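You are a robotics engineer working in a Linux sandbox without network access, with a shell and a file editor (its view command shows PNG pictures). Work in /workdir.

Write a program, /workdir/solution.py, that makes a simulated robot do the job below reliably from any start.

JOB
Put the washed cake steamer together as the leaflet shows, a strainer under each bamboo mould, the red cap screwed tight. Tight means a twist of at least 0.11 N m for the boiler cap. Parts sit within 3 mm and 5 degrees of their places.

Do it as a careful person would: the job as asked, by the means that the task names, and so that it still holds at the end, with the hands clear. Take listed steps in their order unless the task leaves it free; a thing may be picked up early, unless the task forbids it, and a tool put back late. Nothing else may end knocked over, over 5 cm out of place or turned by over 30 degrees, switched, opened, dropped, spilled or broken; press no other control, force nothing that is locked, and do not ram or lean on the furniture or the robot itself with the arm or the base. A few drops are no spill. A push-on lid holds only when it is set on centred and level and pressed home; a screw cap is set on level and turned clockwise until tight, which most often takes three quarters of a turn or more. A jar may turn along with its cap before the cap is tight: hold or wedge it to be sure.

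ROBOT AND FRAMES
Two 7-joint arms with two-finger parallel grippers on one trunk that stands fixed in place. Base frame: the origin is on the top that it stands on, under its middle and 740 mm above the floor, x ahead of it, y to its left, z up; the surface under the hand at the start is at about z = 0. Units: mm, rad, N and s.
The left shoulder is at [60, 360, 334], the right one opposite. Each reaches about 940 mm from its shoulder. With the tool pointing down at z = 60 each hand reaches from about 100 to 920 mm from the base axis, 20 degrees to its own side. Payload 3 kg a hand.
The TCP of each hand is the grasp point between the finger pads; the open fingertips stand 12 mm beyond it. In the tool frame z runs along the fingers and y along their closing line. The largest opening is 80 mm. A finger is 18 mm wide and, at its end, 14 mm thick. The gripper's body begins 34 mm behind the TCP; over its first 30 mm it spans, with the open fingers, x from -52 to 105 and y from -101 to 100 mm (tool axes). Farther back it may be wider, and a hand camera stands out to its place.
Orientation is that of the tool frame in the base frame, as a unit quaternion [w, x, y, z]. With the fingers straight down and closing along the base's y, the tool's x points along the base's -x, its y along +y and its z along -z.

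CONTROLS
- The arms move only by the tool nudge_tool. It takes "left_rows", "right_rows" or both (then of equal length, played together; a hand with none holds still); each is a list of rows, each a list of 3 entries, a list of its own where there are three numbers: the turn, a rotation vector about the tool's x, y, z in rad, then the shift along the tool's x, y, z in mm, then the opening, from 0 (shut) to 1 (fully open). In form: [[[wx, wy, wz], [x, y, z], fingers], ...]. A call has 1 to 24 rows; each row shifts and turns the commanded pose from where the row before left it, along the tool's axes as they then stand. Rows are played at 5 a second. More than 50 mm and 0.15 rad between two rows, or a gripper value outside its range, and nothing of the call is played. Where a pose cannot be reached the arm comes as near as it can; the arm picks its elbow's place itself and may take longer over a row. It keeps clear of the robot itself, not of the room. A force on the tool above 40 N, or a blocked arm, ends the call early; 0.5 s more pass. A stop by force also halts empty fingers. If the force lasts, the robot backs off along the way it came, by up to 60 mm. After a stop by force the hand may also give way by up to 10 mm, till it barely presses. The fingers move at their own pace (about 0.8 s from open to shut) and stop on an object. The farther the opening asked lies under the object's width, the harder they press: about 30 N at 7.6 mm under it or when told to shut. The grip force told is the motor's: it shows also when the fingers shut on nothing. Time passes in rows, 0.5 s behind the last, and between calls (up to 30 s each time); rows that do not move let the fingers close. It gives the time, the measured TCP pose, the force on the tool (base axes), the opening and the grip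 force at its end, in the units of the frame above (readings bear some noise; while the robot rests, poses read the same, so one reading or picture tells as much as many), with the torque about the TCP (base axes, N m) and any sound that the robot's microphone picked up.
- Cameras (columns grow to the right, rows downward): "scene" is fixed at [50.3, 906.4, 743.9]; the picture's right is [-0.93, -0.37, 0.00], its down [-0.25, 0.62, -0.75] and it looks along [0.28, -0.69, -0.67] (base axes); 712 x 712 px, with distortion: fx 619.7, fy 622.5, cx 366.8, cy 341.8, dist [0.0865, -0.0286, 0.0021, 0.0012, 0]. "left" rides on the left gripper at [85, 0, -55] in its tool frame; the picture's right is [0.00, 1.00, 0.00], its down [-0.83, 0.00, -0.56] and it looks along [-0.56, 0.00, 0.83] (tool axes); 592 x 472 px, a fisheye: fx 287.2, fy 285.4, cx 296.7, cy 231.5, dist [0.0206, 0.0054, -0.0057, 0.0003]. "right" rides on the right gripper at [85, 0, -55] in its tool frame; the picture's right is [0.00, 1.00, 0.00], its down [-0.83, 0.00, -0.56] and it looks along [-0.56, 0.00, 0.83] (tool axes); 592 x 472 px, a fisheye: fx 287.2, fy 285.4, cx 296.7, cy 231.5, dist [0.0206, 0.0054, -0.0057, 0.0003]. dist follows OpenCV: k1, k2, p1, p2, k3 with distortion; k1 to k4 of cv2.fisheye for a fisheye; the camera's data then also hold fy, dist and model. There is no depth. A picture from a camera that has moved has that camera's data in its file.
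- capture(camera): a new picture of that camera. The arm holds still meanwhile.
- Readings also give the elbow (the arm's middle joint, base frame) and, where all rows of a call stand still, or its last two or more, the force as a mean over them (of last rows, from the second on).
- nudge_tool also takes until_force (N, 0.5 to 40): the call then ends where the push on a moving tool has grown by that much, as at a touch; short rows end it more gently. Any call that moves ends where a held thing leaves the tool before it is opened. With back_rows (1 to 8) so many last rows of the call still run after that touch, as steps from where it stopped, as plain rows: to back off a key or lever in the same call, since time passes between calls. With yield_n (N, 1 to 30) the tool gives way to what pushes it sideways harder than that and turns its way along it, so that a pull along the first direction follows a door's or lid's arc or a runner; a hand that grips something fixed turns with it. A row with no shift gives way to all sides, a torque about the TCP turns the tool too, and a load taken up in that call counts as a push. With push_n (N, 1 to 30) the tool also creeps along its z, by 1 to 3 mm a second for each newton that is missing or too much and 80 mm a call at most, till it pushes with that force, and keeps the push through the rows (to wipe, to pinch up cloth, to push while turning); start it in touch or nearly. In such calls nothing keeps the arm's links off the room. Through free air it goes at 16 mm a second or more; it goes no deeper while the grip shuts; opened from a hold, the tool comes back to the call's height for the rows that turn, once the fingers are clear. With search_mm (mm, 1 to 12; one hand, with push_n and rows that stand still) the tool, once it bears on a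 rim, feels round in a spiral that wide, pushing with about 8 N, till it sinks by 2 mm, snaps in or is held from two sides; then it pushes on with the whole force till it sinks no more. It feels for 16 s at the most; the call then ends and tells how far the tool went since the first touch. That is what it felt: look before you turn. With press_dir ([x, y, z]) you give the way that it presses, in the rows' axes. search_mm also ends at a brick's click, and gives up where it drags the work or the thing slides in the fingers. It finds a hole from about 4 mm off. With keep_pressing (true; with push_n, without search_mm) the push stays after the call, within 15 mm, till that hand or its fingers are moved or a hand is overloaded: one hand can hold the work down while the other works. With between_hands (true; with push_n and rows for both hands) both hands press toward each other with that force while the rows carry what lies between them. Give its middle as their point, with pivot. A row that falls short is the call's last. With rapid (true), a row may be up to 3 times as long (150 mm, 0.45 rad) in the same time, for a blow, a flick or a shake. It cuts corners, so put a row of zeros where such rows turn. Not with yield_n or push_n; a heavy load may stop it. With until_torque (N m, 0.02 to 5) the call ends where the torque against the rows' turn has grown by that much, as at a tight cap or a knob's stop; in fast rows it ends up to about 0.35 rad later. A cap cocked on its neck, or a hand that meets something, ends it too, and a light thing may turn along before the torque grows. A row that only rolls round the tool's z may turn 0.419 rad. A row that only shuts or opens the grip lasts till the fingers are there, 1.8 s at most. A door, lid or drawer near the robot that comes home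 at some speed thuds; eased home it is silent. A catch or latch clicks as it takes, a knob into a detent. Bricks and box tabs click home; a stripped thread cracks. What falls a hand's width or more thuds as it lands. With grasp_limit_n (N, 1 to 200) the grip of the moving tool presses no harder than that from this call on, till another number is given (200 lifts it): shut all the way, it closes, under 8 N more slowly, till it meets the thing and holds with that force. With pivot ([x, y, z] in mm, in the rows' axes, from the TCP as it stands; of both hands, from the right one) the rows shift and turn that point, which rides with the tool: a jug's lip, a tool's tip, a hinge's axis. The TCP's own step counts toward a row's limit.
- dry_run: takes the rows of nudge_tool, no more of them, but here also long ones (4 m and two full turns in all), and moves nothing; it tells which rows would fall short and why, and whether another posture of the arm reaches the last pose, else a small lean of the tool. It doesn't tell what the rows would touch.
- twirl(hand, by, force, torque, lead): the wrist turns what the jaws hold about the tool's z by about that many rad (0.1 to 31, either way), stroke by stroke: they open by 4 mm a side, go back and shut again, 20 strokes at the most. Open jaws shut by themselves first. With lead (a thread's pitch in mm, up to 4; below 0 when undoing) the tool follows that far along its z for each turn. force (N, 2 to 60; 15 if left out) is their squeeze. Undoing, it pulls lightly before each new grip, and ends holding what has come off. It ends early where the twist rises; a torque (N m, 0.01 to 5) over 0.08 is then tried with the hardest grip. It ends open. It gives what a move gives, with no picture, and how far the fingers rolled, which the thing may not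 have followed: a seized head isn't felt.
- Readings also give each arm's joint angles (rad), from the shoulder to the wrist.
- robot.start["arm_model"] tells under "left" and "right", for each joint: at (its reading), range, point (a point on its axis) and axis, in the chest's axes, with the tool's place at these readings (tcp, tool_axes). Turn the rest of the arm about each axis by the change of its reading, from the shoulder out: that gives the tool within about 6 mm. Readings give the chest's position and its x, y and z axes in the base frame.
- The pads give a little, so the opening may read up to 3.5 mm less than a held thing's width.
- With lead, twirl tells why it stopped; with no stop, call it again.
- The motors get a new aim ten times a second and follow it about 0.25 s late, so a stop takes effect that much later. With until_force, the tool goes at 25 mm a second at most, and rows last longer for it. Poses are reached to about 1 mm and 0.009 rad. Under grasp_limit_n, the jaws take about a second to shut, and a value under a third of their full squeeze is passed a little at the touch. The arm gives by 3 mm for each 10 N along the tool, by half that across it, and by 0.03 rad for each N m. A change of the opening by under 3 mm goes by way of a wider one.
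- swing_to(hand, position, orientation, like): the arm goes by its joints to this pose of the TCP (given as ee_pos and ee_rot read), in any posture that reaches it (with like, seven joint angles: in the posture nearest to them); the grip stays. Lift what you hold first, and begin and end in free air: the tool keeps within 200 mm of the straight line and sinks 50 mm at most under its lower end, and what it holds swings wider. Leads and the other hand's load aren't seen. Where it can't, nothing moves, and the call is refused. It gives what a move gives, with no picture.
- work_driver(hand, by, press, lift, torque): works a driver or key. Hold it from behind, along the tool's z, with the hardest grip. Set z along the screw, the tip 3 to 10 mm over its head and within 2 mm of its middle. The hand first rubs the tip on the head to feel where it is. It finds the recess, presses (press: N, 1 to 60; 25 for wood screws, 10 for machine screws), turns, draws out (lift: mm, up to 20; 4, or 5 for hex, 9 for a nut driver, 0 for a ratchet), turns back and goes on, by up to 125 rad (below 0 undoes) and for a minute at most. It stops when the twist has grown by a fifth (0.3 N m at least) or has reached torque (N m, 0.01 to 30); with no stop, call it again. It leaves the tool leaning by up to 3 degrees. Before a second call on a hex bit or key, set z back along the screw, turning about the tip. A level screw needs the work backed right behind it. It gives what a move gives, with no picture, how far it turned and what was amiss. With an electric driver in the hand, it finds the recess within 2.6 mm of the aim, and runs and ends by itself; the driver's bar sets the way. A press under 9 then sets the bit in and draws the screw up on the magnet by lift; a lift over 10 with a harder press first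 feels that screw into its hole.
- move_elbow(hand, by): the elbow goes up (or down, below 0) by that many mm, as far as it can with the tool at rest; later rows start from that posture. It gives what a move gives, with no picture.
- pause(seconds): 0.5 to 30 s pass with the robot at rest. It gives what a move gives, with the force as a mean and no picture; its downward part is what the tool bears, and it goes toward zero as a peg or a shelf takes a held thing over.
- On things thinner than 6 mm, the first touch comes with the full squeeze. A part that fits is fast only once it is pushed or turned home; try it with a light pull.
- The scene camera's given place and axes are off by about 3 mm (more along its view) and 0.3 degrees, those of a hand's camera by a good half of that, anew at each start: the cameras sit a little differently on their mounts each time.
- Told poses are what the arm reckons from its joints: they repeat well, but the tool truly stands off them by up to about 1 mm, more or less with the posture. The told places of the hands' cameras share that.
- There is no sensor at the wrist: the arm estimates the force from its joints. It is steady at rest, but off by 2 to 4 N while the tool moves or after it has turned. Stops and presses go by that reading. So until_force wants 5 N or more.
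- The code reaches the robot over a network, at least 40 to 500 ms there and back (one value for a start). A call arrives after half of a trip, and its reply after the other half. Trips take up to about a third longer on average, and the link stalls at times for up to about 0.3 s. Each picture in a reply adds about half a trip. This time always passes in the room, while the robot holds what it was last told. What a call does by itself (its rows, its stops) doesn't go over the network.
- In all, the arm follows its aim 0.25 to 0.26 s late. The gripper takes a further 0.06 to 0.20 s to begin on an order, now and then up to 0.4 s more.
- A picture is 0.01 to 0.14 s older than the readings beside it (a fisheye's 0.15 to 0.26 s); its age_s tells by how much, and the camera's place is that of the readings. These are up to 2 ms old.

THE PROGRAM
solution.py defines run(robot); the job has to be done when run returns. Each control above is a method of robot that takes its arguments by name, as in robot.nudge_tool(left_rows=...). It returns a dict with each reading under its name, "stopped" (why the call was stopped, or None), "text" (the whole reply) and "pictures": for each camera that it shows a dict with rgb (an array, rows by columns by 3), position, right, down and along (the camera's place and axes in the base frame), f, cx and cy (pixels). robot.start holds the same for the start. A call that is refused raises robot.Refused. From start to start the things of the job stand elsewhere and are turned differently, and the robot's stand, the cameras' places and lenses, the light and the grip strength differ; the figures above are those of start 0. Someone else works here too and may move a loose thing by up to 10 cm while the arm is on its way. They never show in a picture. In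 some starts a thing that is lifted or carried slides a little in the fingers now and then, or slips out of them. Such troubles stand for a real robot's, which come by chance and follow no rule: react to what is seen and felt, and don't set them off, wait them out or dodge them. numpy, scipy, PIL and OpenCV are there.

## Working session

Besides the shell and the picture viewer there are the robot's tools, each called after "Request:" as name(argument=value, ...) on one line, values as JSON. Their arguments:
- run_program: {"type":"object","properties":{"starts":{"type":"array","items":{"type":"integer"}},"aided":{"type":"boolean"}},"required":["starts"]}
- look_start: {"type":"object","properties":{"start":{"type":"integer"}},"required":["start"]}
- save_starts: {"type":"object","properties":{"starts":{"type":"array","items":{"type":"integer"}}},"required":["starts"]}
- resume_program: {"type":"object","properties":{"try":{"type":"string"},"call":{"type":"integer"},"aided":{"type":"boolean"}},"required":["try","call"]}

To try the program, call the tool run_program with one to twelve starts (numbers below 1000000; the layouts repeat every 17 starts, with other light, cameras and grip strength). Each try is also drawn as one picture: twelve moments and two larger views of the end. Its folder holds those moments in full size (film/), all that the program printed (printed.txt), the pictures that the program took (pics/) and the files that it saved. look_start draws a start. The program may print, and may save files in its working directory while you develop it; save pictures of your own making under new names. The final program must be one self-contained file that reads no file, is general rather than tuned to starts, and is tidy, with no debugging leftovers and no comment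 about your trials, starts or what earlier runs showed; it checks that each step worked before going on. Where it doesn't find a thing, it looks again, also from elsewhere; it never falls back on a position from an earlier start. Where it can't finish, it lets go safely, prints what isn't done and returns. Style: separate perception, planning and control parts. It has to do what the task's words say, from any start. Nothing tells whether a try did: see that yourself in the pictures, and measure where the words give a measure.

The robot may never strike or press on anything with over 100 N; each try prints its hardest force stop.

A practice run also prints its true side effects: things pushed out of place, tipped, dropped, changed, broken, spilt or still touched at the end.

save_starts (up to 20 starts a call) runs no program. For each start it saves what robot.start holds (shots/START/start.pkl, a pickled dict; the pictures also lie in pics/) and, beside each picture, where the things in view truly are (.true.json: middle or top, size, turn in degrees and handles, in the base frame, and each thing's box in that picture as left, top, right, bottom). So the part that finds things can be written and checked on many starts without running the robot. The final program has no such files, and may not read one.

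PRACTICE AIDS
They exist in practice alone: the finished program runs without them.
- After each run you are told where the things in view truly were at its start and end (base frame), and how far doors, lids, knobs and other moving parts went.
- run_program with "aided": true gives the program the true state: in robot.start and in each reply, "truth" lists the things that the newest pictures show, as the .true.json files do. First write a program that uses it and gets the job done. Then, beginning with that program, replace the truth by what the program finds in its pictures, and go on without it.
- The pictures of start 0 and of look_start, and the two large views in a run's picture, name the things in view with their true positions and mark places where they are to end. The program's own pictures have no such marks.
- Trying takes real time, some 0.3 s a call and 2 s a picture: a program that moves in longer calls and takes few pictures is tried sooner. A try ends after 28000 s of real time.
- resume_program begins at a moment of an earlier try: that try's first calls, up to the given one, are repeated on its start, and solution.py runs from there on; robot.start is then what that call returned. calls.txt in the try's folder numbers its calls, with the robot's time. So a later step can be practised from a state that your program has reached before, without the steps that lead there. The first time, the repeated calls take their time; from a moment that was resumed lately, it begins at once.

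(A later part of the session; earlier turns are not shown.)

Request:
run_program(starts=[4], aided=true)

```text
start 4: the program ran to its end; ended at 707 s after 439 calls; force stops 0; side effects: none; picture: runs/009_start4/film.png
truly, at the start (base frame, mm): nozzle plate middle [376.0, 348.0, 26.0], turned -171.0 degrees; steam strainer middle [300.0, 206.0, 14.0], turned -138.0 degrees; bamboo mould middle [282.0, -437.0, 42.0], turned -7.0 degrees; steam strainer middle [216.0, 349.0, 14.0], turned -34.0 degrees; bamboo mould middle [395.0, -383.0, 42.0], turned -115.0 degrees; steam strainer middle [175.0, 413.0, 14.0], turned -78.0 degrees; bamboo mould middle [379.0, -177.0, 42.0], turned 155.0 degrees; steam strainer middle [189.0, -57.0, 10.0], turned 23.0 degrees; bamboo mould middle [199.0, -234.0, 42.0], turned 174.0 degrees; boiler cap middle [327.0, -268.0, 13.0], turned 167.0 degrees; steamer leaflet middle [638.0, 30.0, 133.0], turned -89.0 degrees; steamer boiler middle [335.0, 25.0, 57.0], turned -90.0 degrees; mould tray middle [326.0, -307.0, 7.0], turned -93.0 degrees
truly, at the end (base frame, mm): nozzle plate middle [333.0, 68.0, 109.0], turned 90.0 degrees; steam strainer middle [374.0, 10.0, 110.0], turned 150.0 degrees; bamboo mould middle [282.0, -437.0, 42.0], turned -7.0 degrees; steam strainer middle [290.0, 10.0, 110.0], turned 172.0 degrees; bamboo mould middle [395.0, -383.0, 42.0], turned -115.0 degrees; steam strainer middle [118.0, 396.0, 14.0], turned -78.0 degrees; bamboo mould middle [379.0, -177.0, 42.0], turned 155.0 degrees; steam strainer middle [189.0, -57.0, 10.0], turned 23.0 degrees; bamboo mould middle [199.0, -234.0, 42.0], turned 174.0 degrees; boiler cap middle [333.0, -67.0, 111.0], turned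 -142.0 degrees; nozzle tray middle [275.0, 330.0, 7.0], turned -86.0 degrees; steamer boiler middle [333.0, 33.0, 57.0], turned -90.0 degrees
truly, parts that move: hall door lever turns from 0 (shut) to 40 (open) degrees: -0 at the start, -0 to -0 on the way, -0 at the end; hall door turns from 0 (shut) to 100 (open) degrees: 0 at the start, 0 to 0 on the way, 0 at the end

  #427 t697 take/go swing l dq0.046 [290.8, 436.3, 21.4] w44.7 F[6.6, -0.3, 8.7] 
  #428 t699 take/go swing l dq0.058 [179.9, 413.8, 81.0] w44.7 F[1.2, 1.7, -2.4] 
  #429 t0 run/take captu l  
    MOVED strainer [175. 413.   4.] -> [118.0, 396.0, 14.0] 0
    at steam strainer [118.0, 396.0, 14.0] -78.0 0 [4.0, 23.0]
no way to grip the strainer
  #430 t0 run/recover captu l  
  #431 t702 run/recover nudge l 1 rows  [179.9, 413.7, 80.8] w56.5 F[1.3, 0.9, -2.4] 
  #432 t704 run/recover nudge l 5 rows  [180.3, 414.1, 150.2] w56.5 F[1.9, 2.9, -4.0] 
  #433 t0 run/recover captu l  
  #434 swing_to REFUSED it found no way there; nothing moved
another way is needed: it found no way there; nothing moved
  #435 swing_to REFUSED it found no way there; nothing moved
another way is needed: it found no way there; nothing moved
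  #436 swing_to REFUSED it found no way there; nothing moved
another way is needed: it found no way there; nothing moved
  #437 swing_to REFUSED it found no way there; nothing moved
another way is needed: it found no way there; nothing moved
  #438 swing_to REFUSED it found no way there; nothing moved
another way is needed: it found no way there; nothing moved
  #439 swing_to REFUSED it found no way there; nothing moved
another way is needed: it found no way there; nothing moved
Traceback (most recent call last):
  File "solution.py", line 997, in run
    self.put(self.take(thing, self.seat(step)), step)
             ~~~~~~~~~^^^^^^^^^^^^^^^^^^^^^^^^
  File "solution.py", line 929, in take
    raise Trouble(f"no way to grip the {thing.kind.name}")
<run_path>.Trouble: no way to grip the strainer

During handling of the above exception, another exception occurred:

Traceback (most recent call last):
  File "solution.py", line 1118, in run
    try: _run(Spy(robot))
         ~~~~^^^^^^^^^^^^
  File "solution.py", line 1018, in run
    Job(robot).run()
    ~~~~~~~~~~~~~~^^
  File "solution.py", line 1002, in run
    self.recover()
    ~~~~~~~~~~~~^^
  File "solution.py", line 1014, in recover
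    self.look_over([320, y], 370, yaws=[0])
    ~~~~~~~~~~~~~~^^^^^^^^^^^^^^^^^^^^^^^^^
  File "solution.py", line 874, in look_over
    if self.go(side, posture):
       ~~~~~~~^^^^^^^^^^^^^^^
  File "solution.py", line 862, in go
    self.rest(self.hands[OTHER[side]])
    ~~~~~~~~~^^^^^^^^^^^^^^^^^^^^^^^^^
  File "solution.py", line 858, in rest
    raise Trouble(f"the {hand.side} arm finds no way to rest")
<run_path>.Trouble: the left arm finds no way to rest
```

```bash
cd /workdir; cut -c1-210 runs/009_start4/printed.txt | head -130
```

```text
  #1 t2 run/survey nudge l 5 rows  [571.0, 5.3, 351.5] w80.0 F[1.1, 0.2, -1.3] 
  #2 t4 run/survey nudge r 5 rows  [331.5, -354.0, 434.3] w80.0 F[0.1, -0.1, 0.0] 
  #3 t6 go/rest swing r dq0.024 [380.1, -360.1, 599.5] w80.0 F[0.4, 1.0, -2.0] 
  #4 t8 look_over/go swing l dq0.034 [358.8, -30.1, 276.6] w80.0 F[2.6, -0.1, -3.8] 
  #5 t0 survey/look_over captu l  
  #6 t11 look_over/go swing l dq0.003 [359.0, 219.2, 276.3] w80.0 F[1.1, -2.0, -2.6] 
  #7 t0 survey/look_over captu l  
  #8 t13 look_over/go swing l dq0.024 [359.3, 470.2, 276.9] w80.0 F[2.7, -1.3, -2.2] 
  #9 t0 survey/look_over captu l  
  #10 t17 go/rest swing l dq0.004 [380.1, 359.6, 600.2] w80.0 F[2.3, -1.1, -1.1] 
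  #11 t19 look_over/go swing r dq0.038 [359.3, -280.2, 276.8] w80.0 F[1.2, 0.7, 1.3] 
  #12 t0 survey/look_over captu r  
trays [array([ 326., -307.]), array([336., 350.])] things [('nozzle plate', array([376., 348.,   4.])), ('strainer', array([300., 206.,   4.])), ('mould', array([ 282., -437.,    4.])), ('strainer', array([216.
  #13 t21 run/take nudge l 1 rows  [380.2, 360.1, 600.0] w49.9 F[1.1, -1.2, -1.1] 
  #14 t24 go/rest swing r dq0.019 [379.7, -359.8, 600.5] w80.0 F[-0.4, 1.1, 0.4] 
  #15 t26 take/go swing l dq0.007 [536.9, 42.9, 367.5] w49.9 F[0.7, 0.8, -1.2] 
  #16 t28 take/go swing l dq0.007 [326.9, -267.2, 80.5] w49.9 F[2.3, 2.3, 0.9] 
  #17 t0 run/take captu l  
    at boiler cap [327.0, -268.0, 13.0] 167.0 0 [4.0, 22.0]
  #18 t31 run/take nudge l 1 rows  [327.1, -268.3, 80.4] w49.9 F[2.1, 2.8, 2.1] 
  #19 t32 run/take nudge l 3 rows  [327.0, -268.2, 42.0] w49.9 F[-0.3, 0.5, 3.8] 
  #20 t34 run/take nudge l 6 rows {'until_force': 10} [327.0, -267.7, 20.0] w49.9 F[1.9, -0.6, 0.7] 
  #21 t36 take/grip nudge l 1 rows  [326.8, -267.8, 20.1] w36.2 F[2.4, -0.9, -0.3] 
  #22 t38 run/take nudge l 8 rows  [326.5, -267.7, 79.3] w36.2 F[1.9, 0.6, -3.1] 
  #23 t0 put/check_load captu l  
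    held [327.0, -268.0, 72.0] 167.0 0 [63.0, 81.0]
    in hand off by [-0.18  0.26  0.2 ] tilt 0
  #24 t41 put/go swing l dq0.042 [342.8, -77.7, 185.7] w36.2 F[1.0, -2.7, -4.9] 
  #25 t0 put/check_load captu l  
    held [344.0, -78.0, 178.0] -143.0 0 [169.0, 187.0]
    in hand off by [-0.93  0.09  0.6 ] tilt 0
  #26 t42 run/put nudge l 1 rows  [334.5, -74.3, 185.3] w36.2 F[3.1, -2.0, -5.3] 
  #27 t44 run/put nudge l 5 rows  [334.7, -75.0, 135.6] w36.2 F[1.6, -0.4, -3.3] 
  #28 t0 put/check_load captu l  
    held [335.0, -75.0, 129.0] -143.0 0 [120.0, 138.0]
    in hand off by [-0.02 -0.01 -0.5 ] tilt 0
  #29 t46 run/put nudge l 1 rows  [335.2, -75.1, 134.5] w36.2 F[1.0, -0.7, -3.9] 
  #30 t47 put/trim nudge l 1 rows  [335.0, -75.1, 134.4] w36.2 F[0.9, -0.8, -4.0] 
  #31 t49 run/put nudge l 7 rows {'until_force': 6} [334.7, -75.0, 125.1] w36.2 F[-0.8, 1.0, 2.6] stopped in row 7 (left hand): the force on the tool changed by as much as was asked; the commanded pose now lies
touch at 0.00046455399052547364
  #32 t51 run/put nudge l 1 rows  [334.7, -75.0, 125.0] w50.2 F[-0.3, 0.8, 1.5] 
  #33 t52 run/put nudge l 5 rows  [334.9, -74.9, 185.0] w50.2 F[-0.9, -0.6, 0.2] 
  #34 t0 run/put captu l  
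    at boiler cap [335.0, -75.0, 118.0] -143.0 0 [109.0, 127.0]
  #35 t0 run/screw captu l  
    at boiler cap [335.0, -75.0, 118.0] -143.0 0 [109.0, 127.0]
  #36 t55 run/screw nudge l 3 rows  [334.9, -74.6, 145.0] w50.2 F[0.8, 1.4, 0.8] 
  #37 t57 run/screw nudge l 6 rows  [335.0, -74.8, 124.9] w50.2 F[1.1, -0.7, 1.9] 
  #38 t66 run/run twirl l  [335.1, -75.4, 123.5] w55.4 F[-1.1, 2.9, 3.9] fingers rolled: 3.997 | strokes: 2
twirl 3.997 False [335.1 -75.4 123.5] [-0.16  0.39 -0.82 -2.32  0.5   2.53  2.25]
  #39 t0 run/screw captu l  
  #40 t94 run/run twirl l  [334.1, -75.2, 121.8] w55.4 F[2.4, 2.1, 3.4] fingers rolled: 3.997 | strokes: 3
twirl 3.997 False [334.1 -75.2 121.8] [-0.5   0.3  -0.49 -2.33  0.28  2.56  0.12]
  #41 t0 run/screw captu l  
  #42 t114 run/run twirl l  [333.4, -76.0, 120.8] w55.4 F[1.9, 1.3, 5.7] fingers rolled: 3.997 | strokes: 3
twirl 3.997 False [333.4 -76.  120.8] [-0.31  0.35 -0.68 -2.32  0.39  2.53  0.88]
  #43 t0 run/screw captu l  
    BOILER now [334.0, 25.0, 57.0] -90.0
  #44 t135 run/run twirl l  [333.1, -75.5, 120.4] w56.0 F[0.7, 1.9, 3.8] fingers rolled: 3.997 | strokes: 3
twirl 3.997 False [333.1 -75.5 120.4] [-0.13  0.42 -0.85 -2.3   0.54  2.49  1.62]
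  #45 t0 run/screw captu l  
    BOILER now [336.0, 26.0, 57.0] -89.0
  #46 t162 run/run twirl l  [333.9, -74.3, 119.1] w55.4 F[2.7, 2.9, 2.7] fingers rolled: 2.897 | strokes: 3 | stopped: the twist at the wrist rose to the torque asked for
twirl 2.897 True [333.9 -74.3 119.1] [-0.31  0.35 -0.67 -2.32  0.4   2.53  0.59]
  #47 t0 run/screw captu l  
    BOILER now [336.0, 32.0, 57.0] -90.0
  #48 t176 run/run twirl l  [331.1, -70.7, 119.1] w54.5 F[1.4, 2.2, 3.9] fingers rolled: 0.035 | strokes: 2 | stopped: the twist at the wrist rose to the torque asked for
twirl 0.035 True [331.1 -70.7 119.1] [-0.29  0.35 -0.7  -2.34  0.41  2.54  0.69]
  #49 t0 run/screw captu l  
    BOILER now [333.0, 33.0, 57.0] -90.0
  #50 t178 run/screw nudge l 5 rows  [330.6, -71.2, 189.1] w54.5 F[0.6, 1.0, 1.7] 
  #51 t0 run/screw captu l  
    at boiler cap [333.0, -67.0, 111.0] -142.0 0 [102.0, 120.0]
  #52 t182 look_over/go swing l dq0.049 [372.0, 33.3, 206.7] w54.5 F[0.5, 0.3, -2.3] 
  #53 t0 run/look_over captu l  
  #54 t185 go/rest swing l dq0.004 [379.8, 360.7, 600.2] w54.5 F[2.2, -2.7, -1.7] 
  #55 t188 look_over/go swing r dq0.028 [332.5, 72.4, 206.5] w80.0 F[-0.2, -0.7, 1.5] 
  #56 t0 run/look_over captu r  
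  #57 t191 run/take nudge r 1 rows  [332.8, 72.1, 206.7] w53.9 F[-0.2, -0.4, 1.4] 
  #58 t193 take/go swing r dq0.027 [375.7, 347.6, 99.1] w53.9 F[0.8, -3.2, 2.2] 
  #59 t0 run/take captu r  
    at nozzle plate [376.0, 348.0, 26.0] -171.0 0 [4.0, 48.0]
  #60 t194 run/take nudge r 1 rows  [375.7, 347.7, 99.4] w53.9 F[0.7, -3.1, 2.2] 
  #61 t196 run/take nudge r 3 rows  [376.0, 348.4, 68.7] w53.9 F[-0.3, -1.5, 1.4] 
  #62 t197 take/trim nudge r 1 rows  [375.9, 347.3, 66.9] w53.9 F[-0.1, -1.5, 1.9] 
  #63 t198 take/trim nudge r 1 rows  [375.7, 348.5, 68.5] w53.9 F[1.5, -2.6, 0.4] 
  #64 t199 take/trim nudge r 1 rows  [376.6, 347.8, 68.3] w53.9 F[0.5, -1.5, 0.9] 
  #65 t202 run/take nudge r 8 rows {'until_force': 10} [376.5, 347.5, 38.8] w53.9 F[-0.4, 0.8, 2.1] 
  #66 t203 take/grip nudge r 1 rows  [376.6, 347.4, 39.0] w27.3 F[0.2, 1.0, 2.4] 
  #67 t205 run/take nudge r 8 rows  [376.1, 347.5, 98.4] w27.3 F[-1.0, 2.9, -4.5] 
  #68 t0 put/check_load captu r  
    held [376.0, 348.0, 86.0] -171.0 0 [63.0, 108.0]
    in hand off by [ 0.31 -0.44  0.4 ] tilt 0
  #69 t207 put/go swing r dq0.005 [376.5, 346.8, 138.0] w27.3 F[0.8, 0.5, -3.4] 
  #70 t210 put/go swing r dq0.038 [332.4, 68.2, 181.5] w27.3 F[0.9, 4.3, -2.2] 
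  #71 t0 put/check_load captu r  
    held [334.0, 69.0, 168.0] 90.0 0 [146.0, 191.0]
    in hand off by [-1.15  0.22  0.11] tilt 0
  #72 t212 run/put nudge r 1 rows  [331.6, 67.4, 181.8] w27.3 F[1.8, 3.6, -3.5] 
  #73 t213 run/put nudge r 5 rows  [331.3, 67.6, 137.6] w27.3 F[0.6, 2.2, -1.4] 
  #74 t0 put/check_load captu r  
    held [333.0, 68.0, 125.0] 90.0 0 [102.0, 147.0]
    in hand off by [ 0.06 -0.41  0.1 ] tilt 0
  #75 t215 run/put nudge r 1 rows  [331.2, 67.7, 135.5] w27.3 F[-0.5, 2.4, -1.4] 
  #76 t218 run/put nudge r 10 rows {'until_force': 6} [331.2, 68.0, 122.1] w27.3 F[0.3, 0.4, -4.3] stopped in row 10 (right hand): the force on the tool changed by as much as was asked; the commanded pose now l
touch at 0.4965811602805843
  #77 t219 run/put nudge r 1 rows  [331.2, 68.1, 122.2] w54.2 F[0.1, 0.4, -1.8] 
  #78 t221 run/put nudge r 4 rows  [331.0, 66.8, 181.9] w54.2 F[0.9, 0.6, -1.8] 
  #79 t0 run/put captu r  
    at nozzle plate [333.0, 68.0, 109.0] 90.0 0 [87.0, 131.0]
  #80 t224 run/take nudge r 1 rows  [331.1, 66.9, 181.9] w45.2 F[0.9, 0.0, -1.9] 
  #81 t225 take/go swing r dq0.012 [330.6, 67.4, 262.0] w45.2 F[-0.8, 1.9, -2.1] 
  #82 t227 take/go swing r dq0.034 [300.0, 210.7, 80.8] w45.2 F[-0.9, 0.2, -0.3] 
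  #83 t0 run/take captu r  
    at steam strainer [300.0, 206.0, 14.0] -138.0 0 [4.0, 23.0]
  #84 t229 run/take nudge r 1 rows  [300.0, 210.7, 81.0] w45.2 F[-0.8, 0.2, -0.2] 
  #85 t230 run/take nudge r 3 rows  [300.2, 211.3, 43.2] w45.2 F[-0.5, -1.2, 0.8] 
  #86 t231 take/trim nudge r 1 rows  [299.1, 210.6, 42.7] w45.2 F[-0.9, -1.2, -0.3] 
  #87 t232 take/trim nudge r 1 rows  [299.2, 211.0, 43.5] w45.2 F[-0.1, -1.4, -0.9] 
  #88 t233 take/trim nudge r 1 rows  [300.3, 211.1, 43.0] w45.2 F[-0.7, -0.9, -1.2] 
  #89 t235 run/take nudge r 6 rows {'until_force': 10} [300.3, 211.0, 21.2] w45.2 F[1.0, 1.5, 2.3] 
  #90 t237 take/grip nudge r 1 rows  [300.3, 210.9, 20.8] w31.0 F[1.1, 1.5, 2.2] 
  #91 t239 run/take nudge r 8 rows  [299.9, 211.0, 81.4] w31.0 F[0.6, 0.0, 0.0] 
  #92 t0 put/check_load captu r  
    held [301.0, 207.0, 74.0] -138.0 0 [64.0, 83.0]
    in hand off by [-0.98 -1.47  0.09] tilt 0
  #93 t241 put/go swing r dq0.041 [364.2, 219.4, 141.3] w31.0 F[-2.1, 1.4, -0.4] 
  #94 t244 put/go swing r dq0.024 [408.9, 22.9, 175.4] w31.0 F[1.9, 2.5, -0.2] 
  #95 t0 put/check_load captu r  
    held [406.0, 21.0, 168.0] 150.0 0 [158.0, 177.0]
```

```bash
cd /workdir && ls -la --time-style=full-iso runs/009_start4 | head; cut -c1-170 runs/009_start4/printed.txt | sed -n '131,290p' | grep -v 'trim nudge'
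```

```text
total 38488
drwxr-xr-x  4 agent agent     4096 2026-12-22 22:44:43.223569411 +0000 .
drwxr-xr-x 10 agent agent     4096 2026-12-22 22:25:33.767621031 +0000 ..
-rw-r--r--  1 agent agent     7396 1970-01-01 00:00:00.000000000 +0000 calls.txt
drwxr-xr-x  2 agent agent     4096 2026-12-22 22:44:43.183569412 +0000 film
-rw-r--r--  1 agent agent  1133631 1970-01-01 00:00:00.000000000 +0000 film.png
-rw-r--r--  1 agent agent 38139957 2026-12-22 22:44:09.335570932 +0000 log.pkl
drwxr-xr-x  2 agent agent    12288 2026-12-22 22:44:05.291586297 +0000 pics
-rw-r--r--  1 agent agent    43451 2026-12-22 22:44:09.295570934 +0000 printed.txt
-rw-r--r--  1 agent agent    54687 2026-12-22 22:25:33.774759859 +0000 solution.py
    in hand off by [-1.53 -1.35 -0.25] tilt 0
  #96 t245 run/put nudge r 3 rows  [377.6, 12.0, 175.7] w31.0 F[2.0, 2.4, 0.2] 
  #97 t247 run/put nudge r 4 rows  [377.7, 11.8, 136.7] w31.0 F[-0.4, 2.1, 0.2] 
  #98 t0 put/check_load captu r  
    held [374.0, 10.0, 129.0] 150.0 0 [120.0, 139.0]
    in hand off by [ 0.94  0.39 -0.23] tilt 0
  #99 t248 run/put nudge r 1 rows  [377.6, 11.8, 134.8] w31.0 F[0.6, 0.9, -0.5] 
  #100 t252 run/put nudge r 12 rows {'until_force': 6} [378.0, 11.8, 117.1] w31.0 F[-0.7, 0.9, 0.7] stopped in row 12 (right hand): the force on the tool changed by as mu
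touch at 1.2062165558744482
  #101 t253 run/put nudge r 1 rows  [377.9, 11.8, 117.1] w44.9 F[-0.7, 1.1, 0.0] 
  #102 t255 run/put nudge r 4 rows  [378.1, 12.0, 176.1] w44.9 F[-1.5, 0.5, 0.2] 
  #103 t0 run/put captu r  
    at steam strainer [375.0, 10.0, 110.0] 150.0 0 [100.0, 119.0]
  #104 t259 take/go swing r dq0.021 [377.4, 11.9, 366.2] w44.9 F[0.7, 1.4, -0.6] 
  #105 swing_to REFUSED it found no way there; nothing moved
another way is needed: it found no way there; nothing moved
  #106 swing_to REFUSED it found no way there; nothing moved
another way is needed: it found no way there; nothing moved
  #107 swing_to REFUSED it found no way there; nothing moved
another way is needed: it found no way there; nothing moved
  #108 swing_to REFUSED it found no way there; nothing moved
another way is needed: it found no way there; nothing moved
  #109 swing_to REFUSED it found no way there; nothing moved
another way is needed: it found no way there; nothing moved
  #110 swing_to REFUSED it found no way there; nothing moved
another way is needed: it found no way there; nothing moved
  #111 t266 take/go swing r dq0.008 [215.8, 349.3, 81.4] w44.9 F[0.2, -0.6, 0.9] 
  #112 t0 run/take captu r  
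    at steam strainer [216.0, 349.0, 14.0] -34.0 0 [4.0, 23.0]
  #113 t267 run/take nudge r 1 rows  [216.1, 349.1, 81.2] w44.9 F[0.3, 0.2, 0.8] 
  #114 t269 run/take nudge r 3 rows  [216.2, 348.8, 43.4] w44.9 F[0.1, 0.0, -0.2] 
  #116 t271 run/take nudge r 6 rows {'until_force': 10} [216.0, 349.2, 42.5] w44.9 F[-0.1, -0.1, 0.0] right hand out of reach, approached as far as the arm can: row 1 (ro
  #117 t272 take/grip nudge r 1 rows  [216.0, 349.2, 42.4] w0.0 F[-0.2, -0.5, 0.1] 
the fingers shut to 0 mm, which is no strainer
  #118 t0 run/recover captu r  
  #119 t274 run/recover nudge r 1 rows  [216.0, 349.2, 42.4] w49.9 F[0.2, -0.3, 0.2] 
  #120 t276 run/recover nudge r 7 rows  [215.8, 348.3, 134.2] w49.9 F[1.2, -0.4, 0.4] 
  #121 t0 run/recover captu r  
  #122 t279 look_over/go swing r dq0.013 [427.7, 31.5, 233.8] w49.9 F[1.3, 0.0, 2.4] 
  #123 t281 look_over/go swing r dq0.012 [359.1, -300.1, 276.4] w49.9 F[1.5, 0.8, 1.0] 
  #124 t0 recover/look_over captu r  
  #125 t283 look_over/go swing r dq0.016 [358.7, 0.7, 276.2] w49.9 F[1.2, -1.6, 2.9] 
  #126 t0 recover/look_over captu r  
  #127 t286 go/rest swing r dq0.016 [380.1, -360.0, 600.3] w49.9 F[1.3, 1.3, 1.3] 
  #128 t289 look_over/go swing l dq0.017 [359.6, 299.8, 276.3] w54.5 F[-0.7, 0.5, -0.2] 
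  #129 t0 recover/look_over captu l  
  #130 t293 run/take nudge r 1 rows  [380.1, -360.1, 600.3] w44.9 F[-0.2, 0.8, 1.9] 
  #131 t295 go/rest swing l dq0.047 [380.4, 360.6, 600.0] w54.5 F[-0.6, 0.1, -2.8] 
  #132 t297 take/go swing r dq0.026 [549.1, -25.1, 300.9] w44.9 F[-0.1, -1.0, 2.3] 
  #133 swing_to REFUSED it found no way there; nothing moved
another way is needed: it found no way there; nothing moved
  #134 swing_to REFUSED it found no way there; nothing moved
another way is needed: it found no way there; nothing moved
  #135 swing_to REFUSED it found no way there; nothing moved
another way is needed: it found no way there; nothing moved
  #136 swing_to REFUSED it found no way there; nothing moved
another way is needed: it found no way there; nothing moved
  #137 swing_to REFUSED it found no way there; nothing moved
another way is needed: it found no way there; nothing moved
  #138 swing_to REFUSED it found no way there; nothing moved
another way is needed: it found no way there; nothing moved
  #139 t305 take/go swing r dq0.016 [215.7, 349.5, 80.6] w44.9 F[1.9, -0.9, 2.9] 
  #140 t0 run/take captu r  
    at steam strainer [216.0, 349.0, 14.0] -34.0 0 [4.0, 23.0]
  #141 t307 run/take nudge r 1 rows  [216.0, 349.3, 80.7] w44.9 F[1.2, -0.5, 2.1] 
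  #142 t308 run/take nudge r 3 rows  [215.9, 349.3, 43.8] w44.9 F[1.9, -1.2, 0.9] 
  #146 t312 run/take nudge r 6 rows {'until_force': 10} [215.7, 349.5, 43.2] w44.9 F[0.0, -0.2, 0.1] right hand out of reach, approached as far as the arm can: row 1 (row
  #147 t314 take/grip nudge r 1 rows  [215.8, 349.5, 43.2] w0.0 F[-0.1, -0.2, 0.2] 
the fingers shut to 0 mm, which is no strainer
  #148 t0 run/recover captu r  
  #149 t316 run/recover nudge r 1 rows  [215.8, 349.5, 43.2] w50.2 F[-0.3, 0.1, 0.2] 
  #150 t319 run/recover nudge r 7 rows  [216.5, 349.9, 135.8] w50.2 F[-2.3, 1.7, 0.2] 
  #151 t0 run/recover captu r  
  #152 t321 look_over/go swing r dq0.005 [428.2, 31.2, 229.1] w50.2 F[-3.0, 2.1, 2.7] 
  #153 t324 look_over/go swing r dq0.004 [360.0, -299.5, 276.5] w50.2 F[-0.4, 1.4, 3.8] 
  #154 t0 recover/look_over captu r  
  #155 t326 look_over/go swing r dq0.016 [359.2, 1.0, 277.0] w50.2 F[-2.6, -0.5, 1.1] 
  #156 t0 recover/look_over captu r  
  #157 t329 go/rest swing r dq0.019 [380.1, -359.7, 600.7] w50.2 F[-1.1, 1.1, 0.1] 
  #158 t331 look_over/go swing l dq0.012 [359.3, 300.5, 276.2] w54.5 F[2.9, 1.6, -1.5] 
  #159 t0 recover/look_over captu l  
  #160 t335 run/take nudge r 1 rows  [379.7, -360.0, 600.2] w45.2 F[-1.2, 0.9, 0.7] 
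  #161 t338 go/rest swing l dq0.014 [379.9, 360.1, 600.1] w54.5 F[3.9, 0.2, -3.0] 
  #162 t340 take/go swing r dq0.013 [549.5, -24.7, 301.4] w45.2 F[-2.2, 0.0, 2.2] 
  #163 swing_to REFUSED it found no way there; nothing moved
another way is needed: it found no way there; nothing moved
  #164 swing_to REFUSED it found no way there; nothing moved
another way is needed: it found no way there; nothing moved
  #165 swing_to REFUSED it found no way there; nothing moved
another way is needed: it found no way there; nothing moved
  #166 swing_to REFUSED it found no way there; nothing moved
another way is needed: it found no way there; nothing moved
  #167 swing_to REFUSED it found no way there; nothing moved
another way is needed: it found no way there; nothing moved
  #168 swing_to REFUSED it found no way there; nothing moved
another way is needed: it found no way there; nothing moved
  #169 t348 take/go swing r dq0.022 [215.5, 349.1, 80.7] w45.2 F[-0.5, 0.1, 2.9] 
  #170 t0 run/take captu r  
    at steam strainer [216.0, 349.0, 14.0] -34.0 0 [4.0, 23.0]
  #171 t349 run/take nudge r 1 rows  [215.8, 349.0, 81.0] w45.2 F[-1.0, 0.5, 2.9] 
  #172 t350 run/take nudge r 3 rows  [215.9, 349.7, 42.6] w45.2 F[-1.2, 1.1, 2.5] 
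  #176 t355 run/take nudge r 6 rows {'until_force': 10} [216.1, 349.0, 39.9] w45.2 F[-0.3, -0.3, 0.7] right hand out of reach, approached as far as the arm can: row 2 (ro
  #177 t356 take/grip nudge r 1 rows  [216.1, 348.9, 39.9] w0.0 F[-0.3, -0.6, 0.8] 
the fingers shut to 0 mm, which is no strainer
  #178 t0 run/recover captu r  
  #179 t358 run/recover nudge r 1 rows  [216.1, 348.9, 39.8] w49.6 F[-0.2, -0.6, 0.6] 
  #180 t360 run/recover nudge r 6 rows  [216.2, 348.6, 128.5] w49.6 F[0.2, -0.5, -1.6] 
  #181 t0 run/recover captu r  
  #182 t363 look_over/go swing r dq0.007 [428.0, 31.1, 225.7] w49.6 F[-0.7, 1.4, -0.3] 
  #183 t365 look_over/go swing r dq0.014 [358.9, -300.2, 276.8] w49.6 F[-1.6, 0.8, 0.7] 
  #184 t0 recover/look_over captu r  
  #185 t367 look_over/go swing r dq0.005 [359.4, 0.3, 276.6] w49.6 F[-0.7, -0.5, -1.9] 
  #186 t0 recover/look_over captu r  
  #187 t370 go/rest swing r dq0.049 [379.8, -360.5, 600.4] w49.6 F[-0.3, 1.4, -0.2] 
  #188 t372 look_over/go swing l dq0.003 [359.4, 300.1, 276.9] w54.5 F[2.1, 2.2, 0.3] 
  #189 t0 recover/look_over captu l  
  #190 t376 run/take nudge r 1 rows  [380.0, -360.4, 600.1] w44.7 F[-1.0, 0.4, 0.4] 
  #191 t379 go/rest swing l dq0.005 [380.3, 360.4, 600.2] w54.5 F[1.2, 1.0, -2.1] 
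  #192 t381 take/go swing r dq0.008 [550.2, -27.5, 302.0] w44.7 F[-0.6, -2.0, 0.4] 
  #193 swing_to REFUSED it found no way there; nothing moved
another way is needed: it found no way there; nothing moved
  #194 swing_to REFUSED it found no way there; nothing moved
another way is needed: it found no way there; nothing moved
  #195 swing_to REFUSED it found no way there; nothing moved
another way is needed: it found no way there; nothing moved
  #196 swing_to REFUSED it found no way there; nothing moved
another way is needed: it found no way there; nothing moved
  #197 swing_to REFUSED it found no way there; nothing moved
another way is needed: it found no way there; nothing moved
  #198 swing_to REFUSED it found no way there; nothing moved
another way is needed: it found no way there; nothing moved
  #199 t389 take/go swing r dq0.020 [215.9, 349.5, 81.2] w44.7 F[-0.3, 0.4, 0.4] 
  #200 t0 run/take captu r  
    at steam strainer [216.0, 349.0, 14.0] -34.0 0 [4.0, 23.0]
  #201 t390 run/take nudge r 1 rows  [216.0, 349.2, 81.2] w44.7 F[-0.8, 0.4, 0.6] 
  #202 t392 run/take nudge r 3 rows  [216.3, 349.3, 43.3] w44.7 F[-1.8, 1.9, -0.1] 
  #204 t394 run/take nudge r 6 rows {'until_force': 10} [216.2, 349.1, 43.2] w44.7 F[-0.2, 0.2, 0.0] right hand out of reach, approached as far as the arm can: row 1 (row
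  #205 t395 take/grip nudge r 1 rows  [216.4, 349.0, 43.0] w0.0 F[-0.1, 0.1, 0.3] 
the fingers shut to 0 mm, which is no strainer
  #206 t0 run/recover captu r  
  #207 t397 run/recover nudge r 1 rows  [216.4, 349.1, 43.0] w49.9 F[-0.1, -0.1, 0.2] 
  #208 t399 run/recover nudge r 7 rows  [216.5, 349.1, 134.7] w49.9 F[1.5, -2.4, 0.2] 
  #209 t0 run/recover captu r  
  #210 t402 look_over/go swing r dq0.057 [427.9, 30.4, 229.9] w49.9 F[-0.3, -1.2, -1.0] 
  #211 t404 look_over/go swing r dq0.005 [358.8, -300.6, 276.8] w49.9 F[1.7, -1.6, -0.2] 
  #212 t0 recover/look_over captu r  
  #213 t406 look_over/go swing r dq0.030 [358.7, 0.4, 276.7] w49.9 F[1.3, -2.0, -0.6] 
  #214 t0 recover/look_over captu r  
  #215 t409 go/rest swing r dq0.042 [379.8, -360.5, 600.2] w49.9 F[2.4, -1.6, -0.4] 
  #216 t412 look_over/go swing l dq0.010 [359.4, 299.8, 276.9] w54.5 F[-0.5, 1.9, -0.5] 
  #217 t0 recover/look_over captu l  
  #218 t416 run/take nudge r 1 rows  [379.7, -360.6, 600.1] w44.9 F[0.8, -2.2, -0.6] 
```

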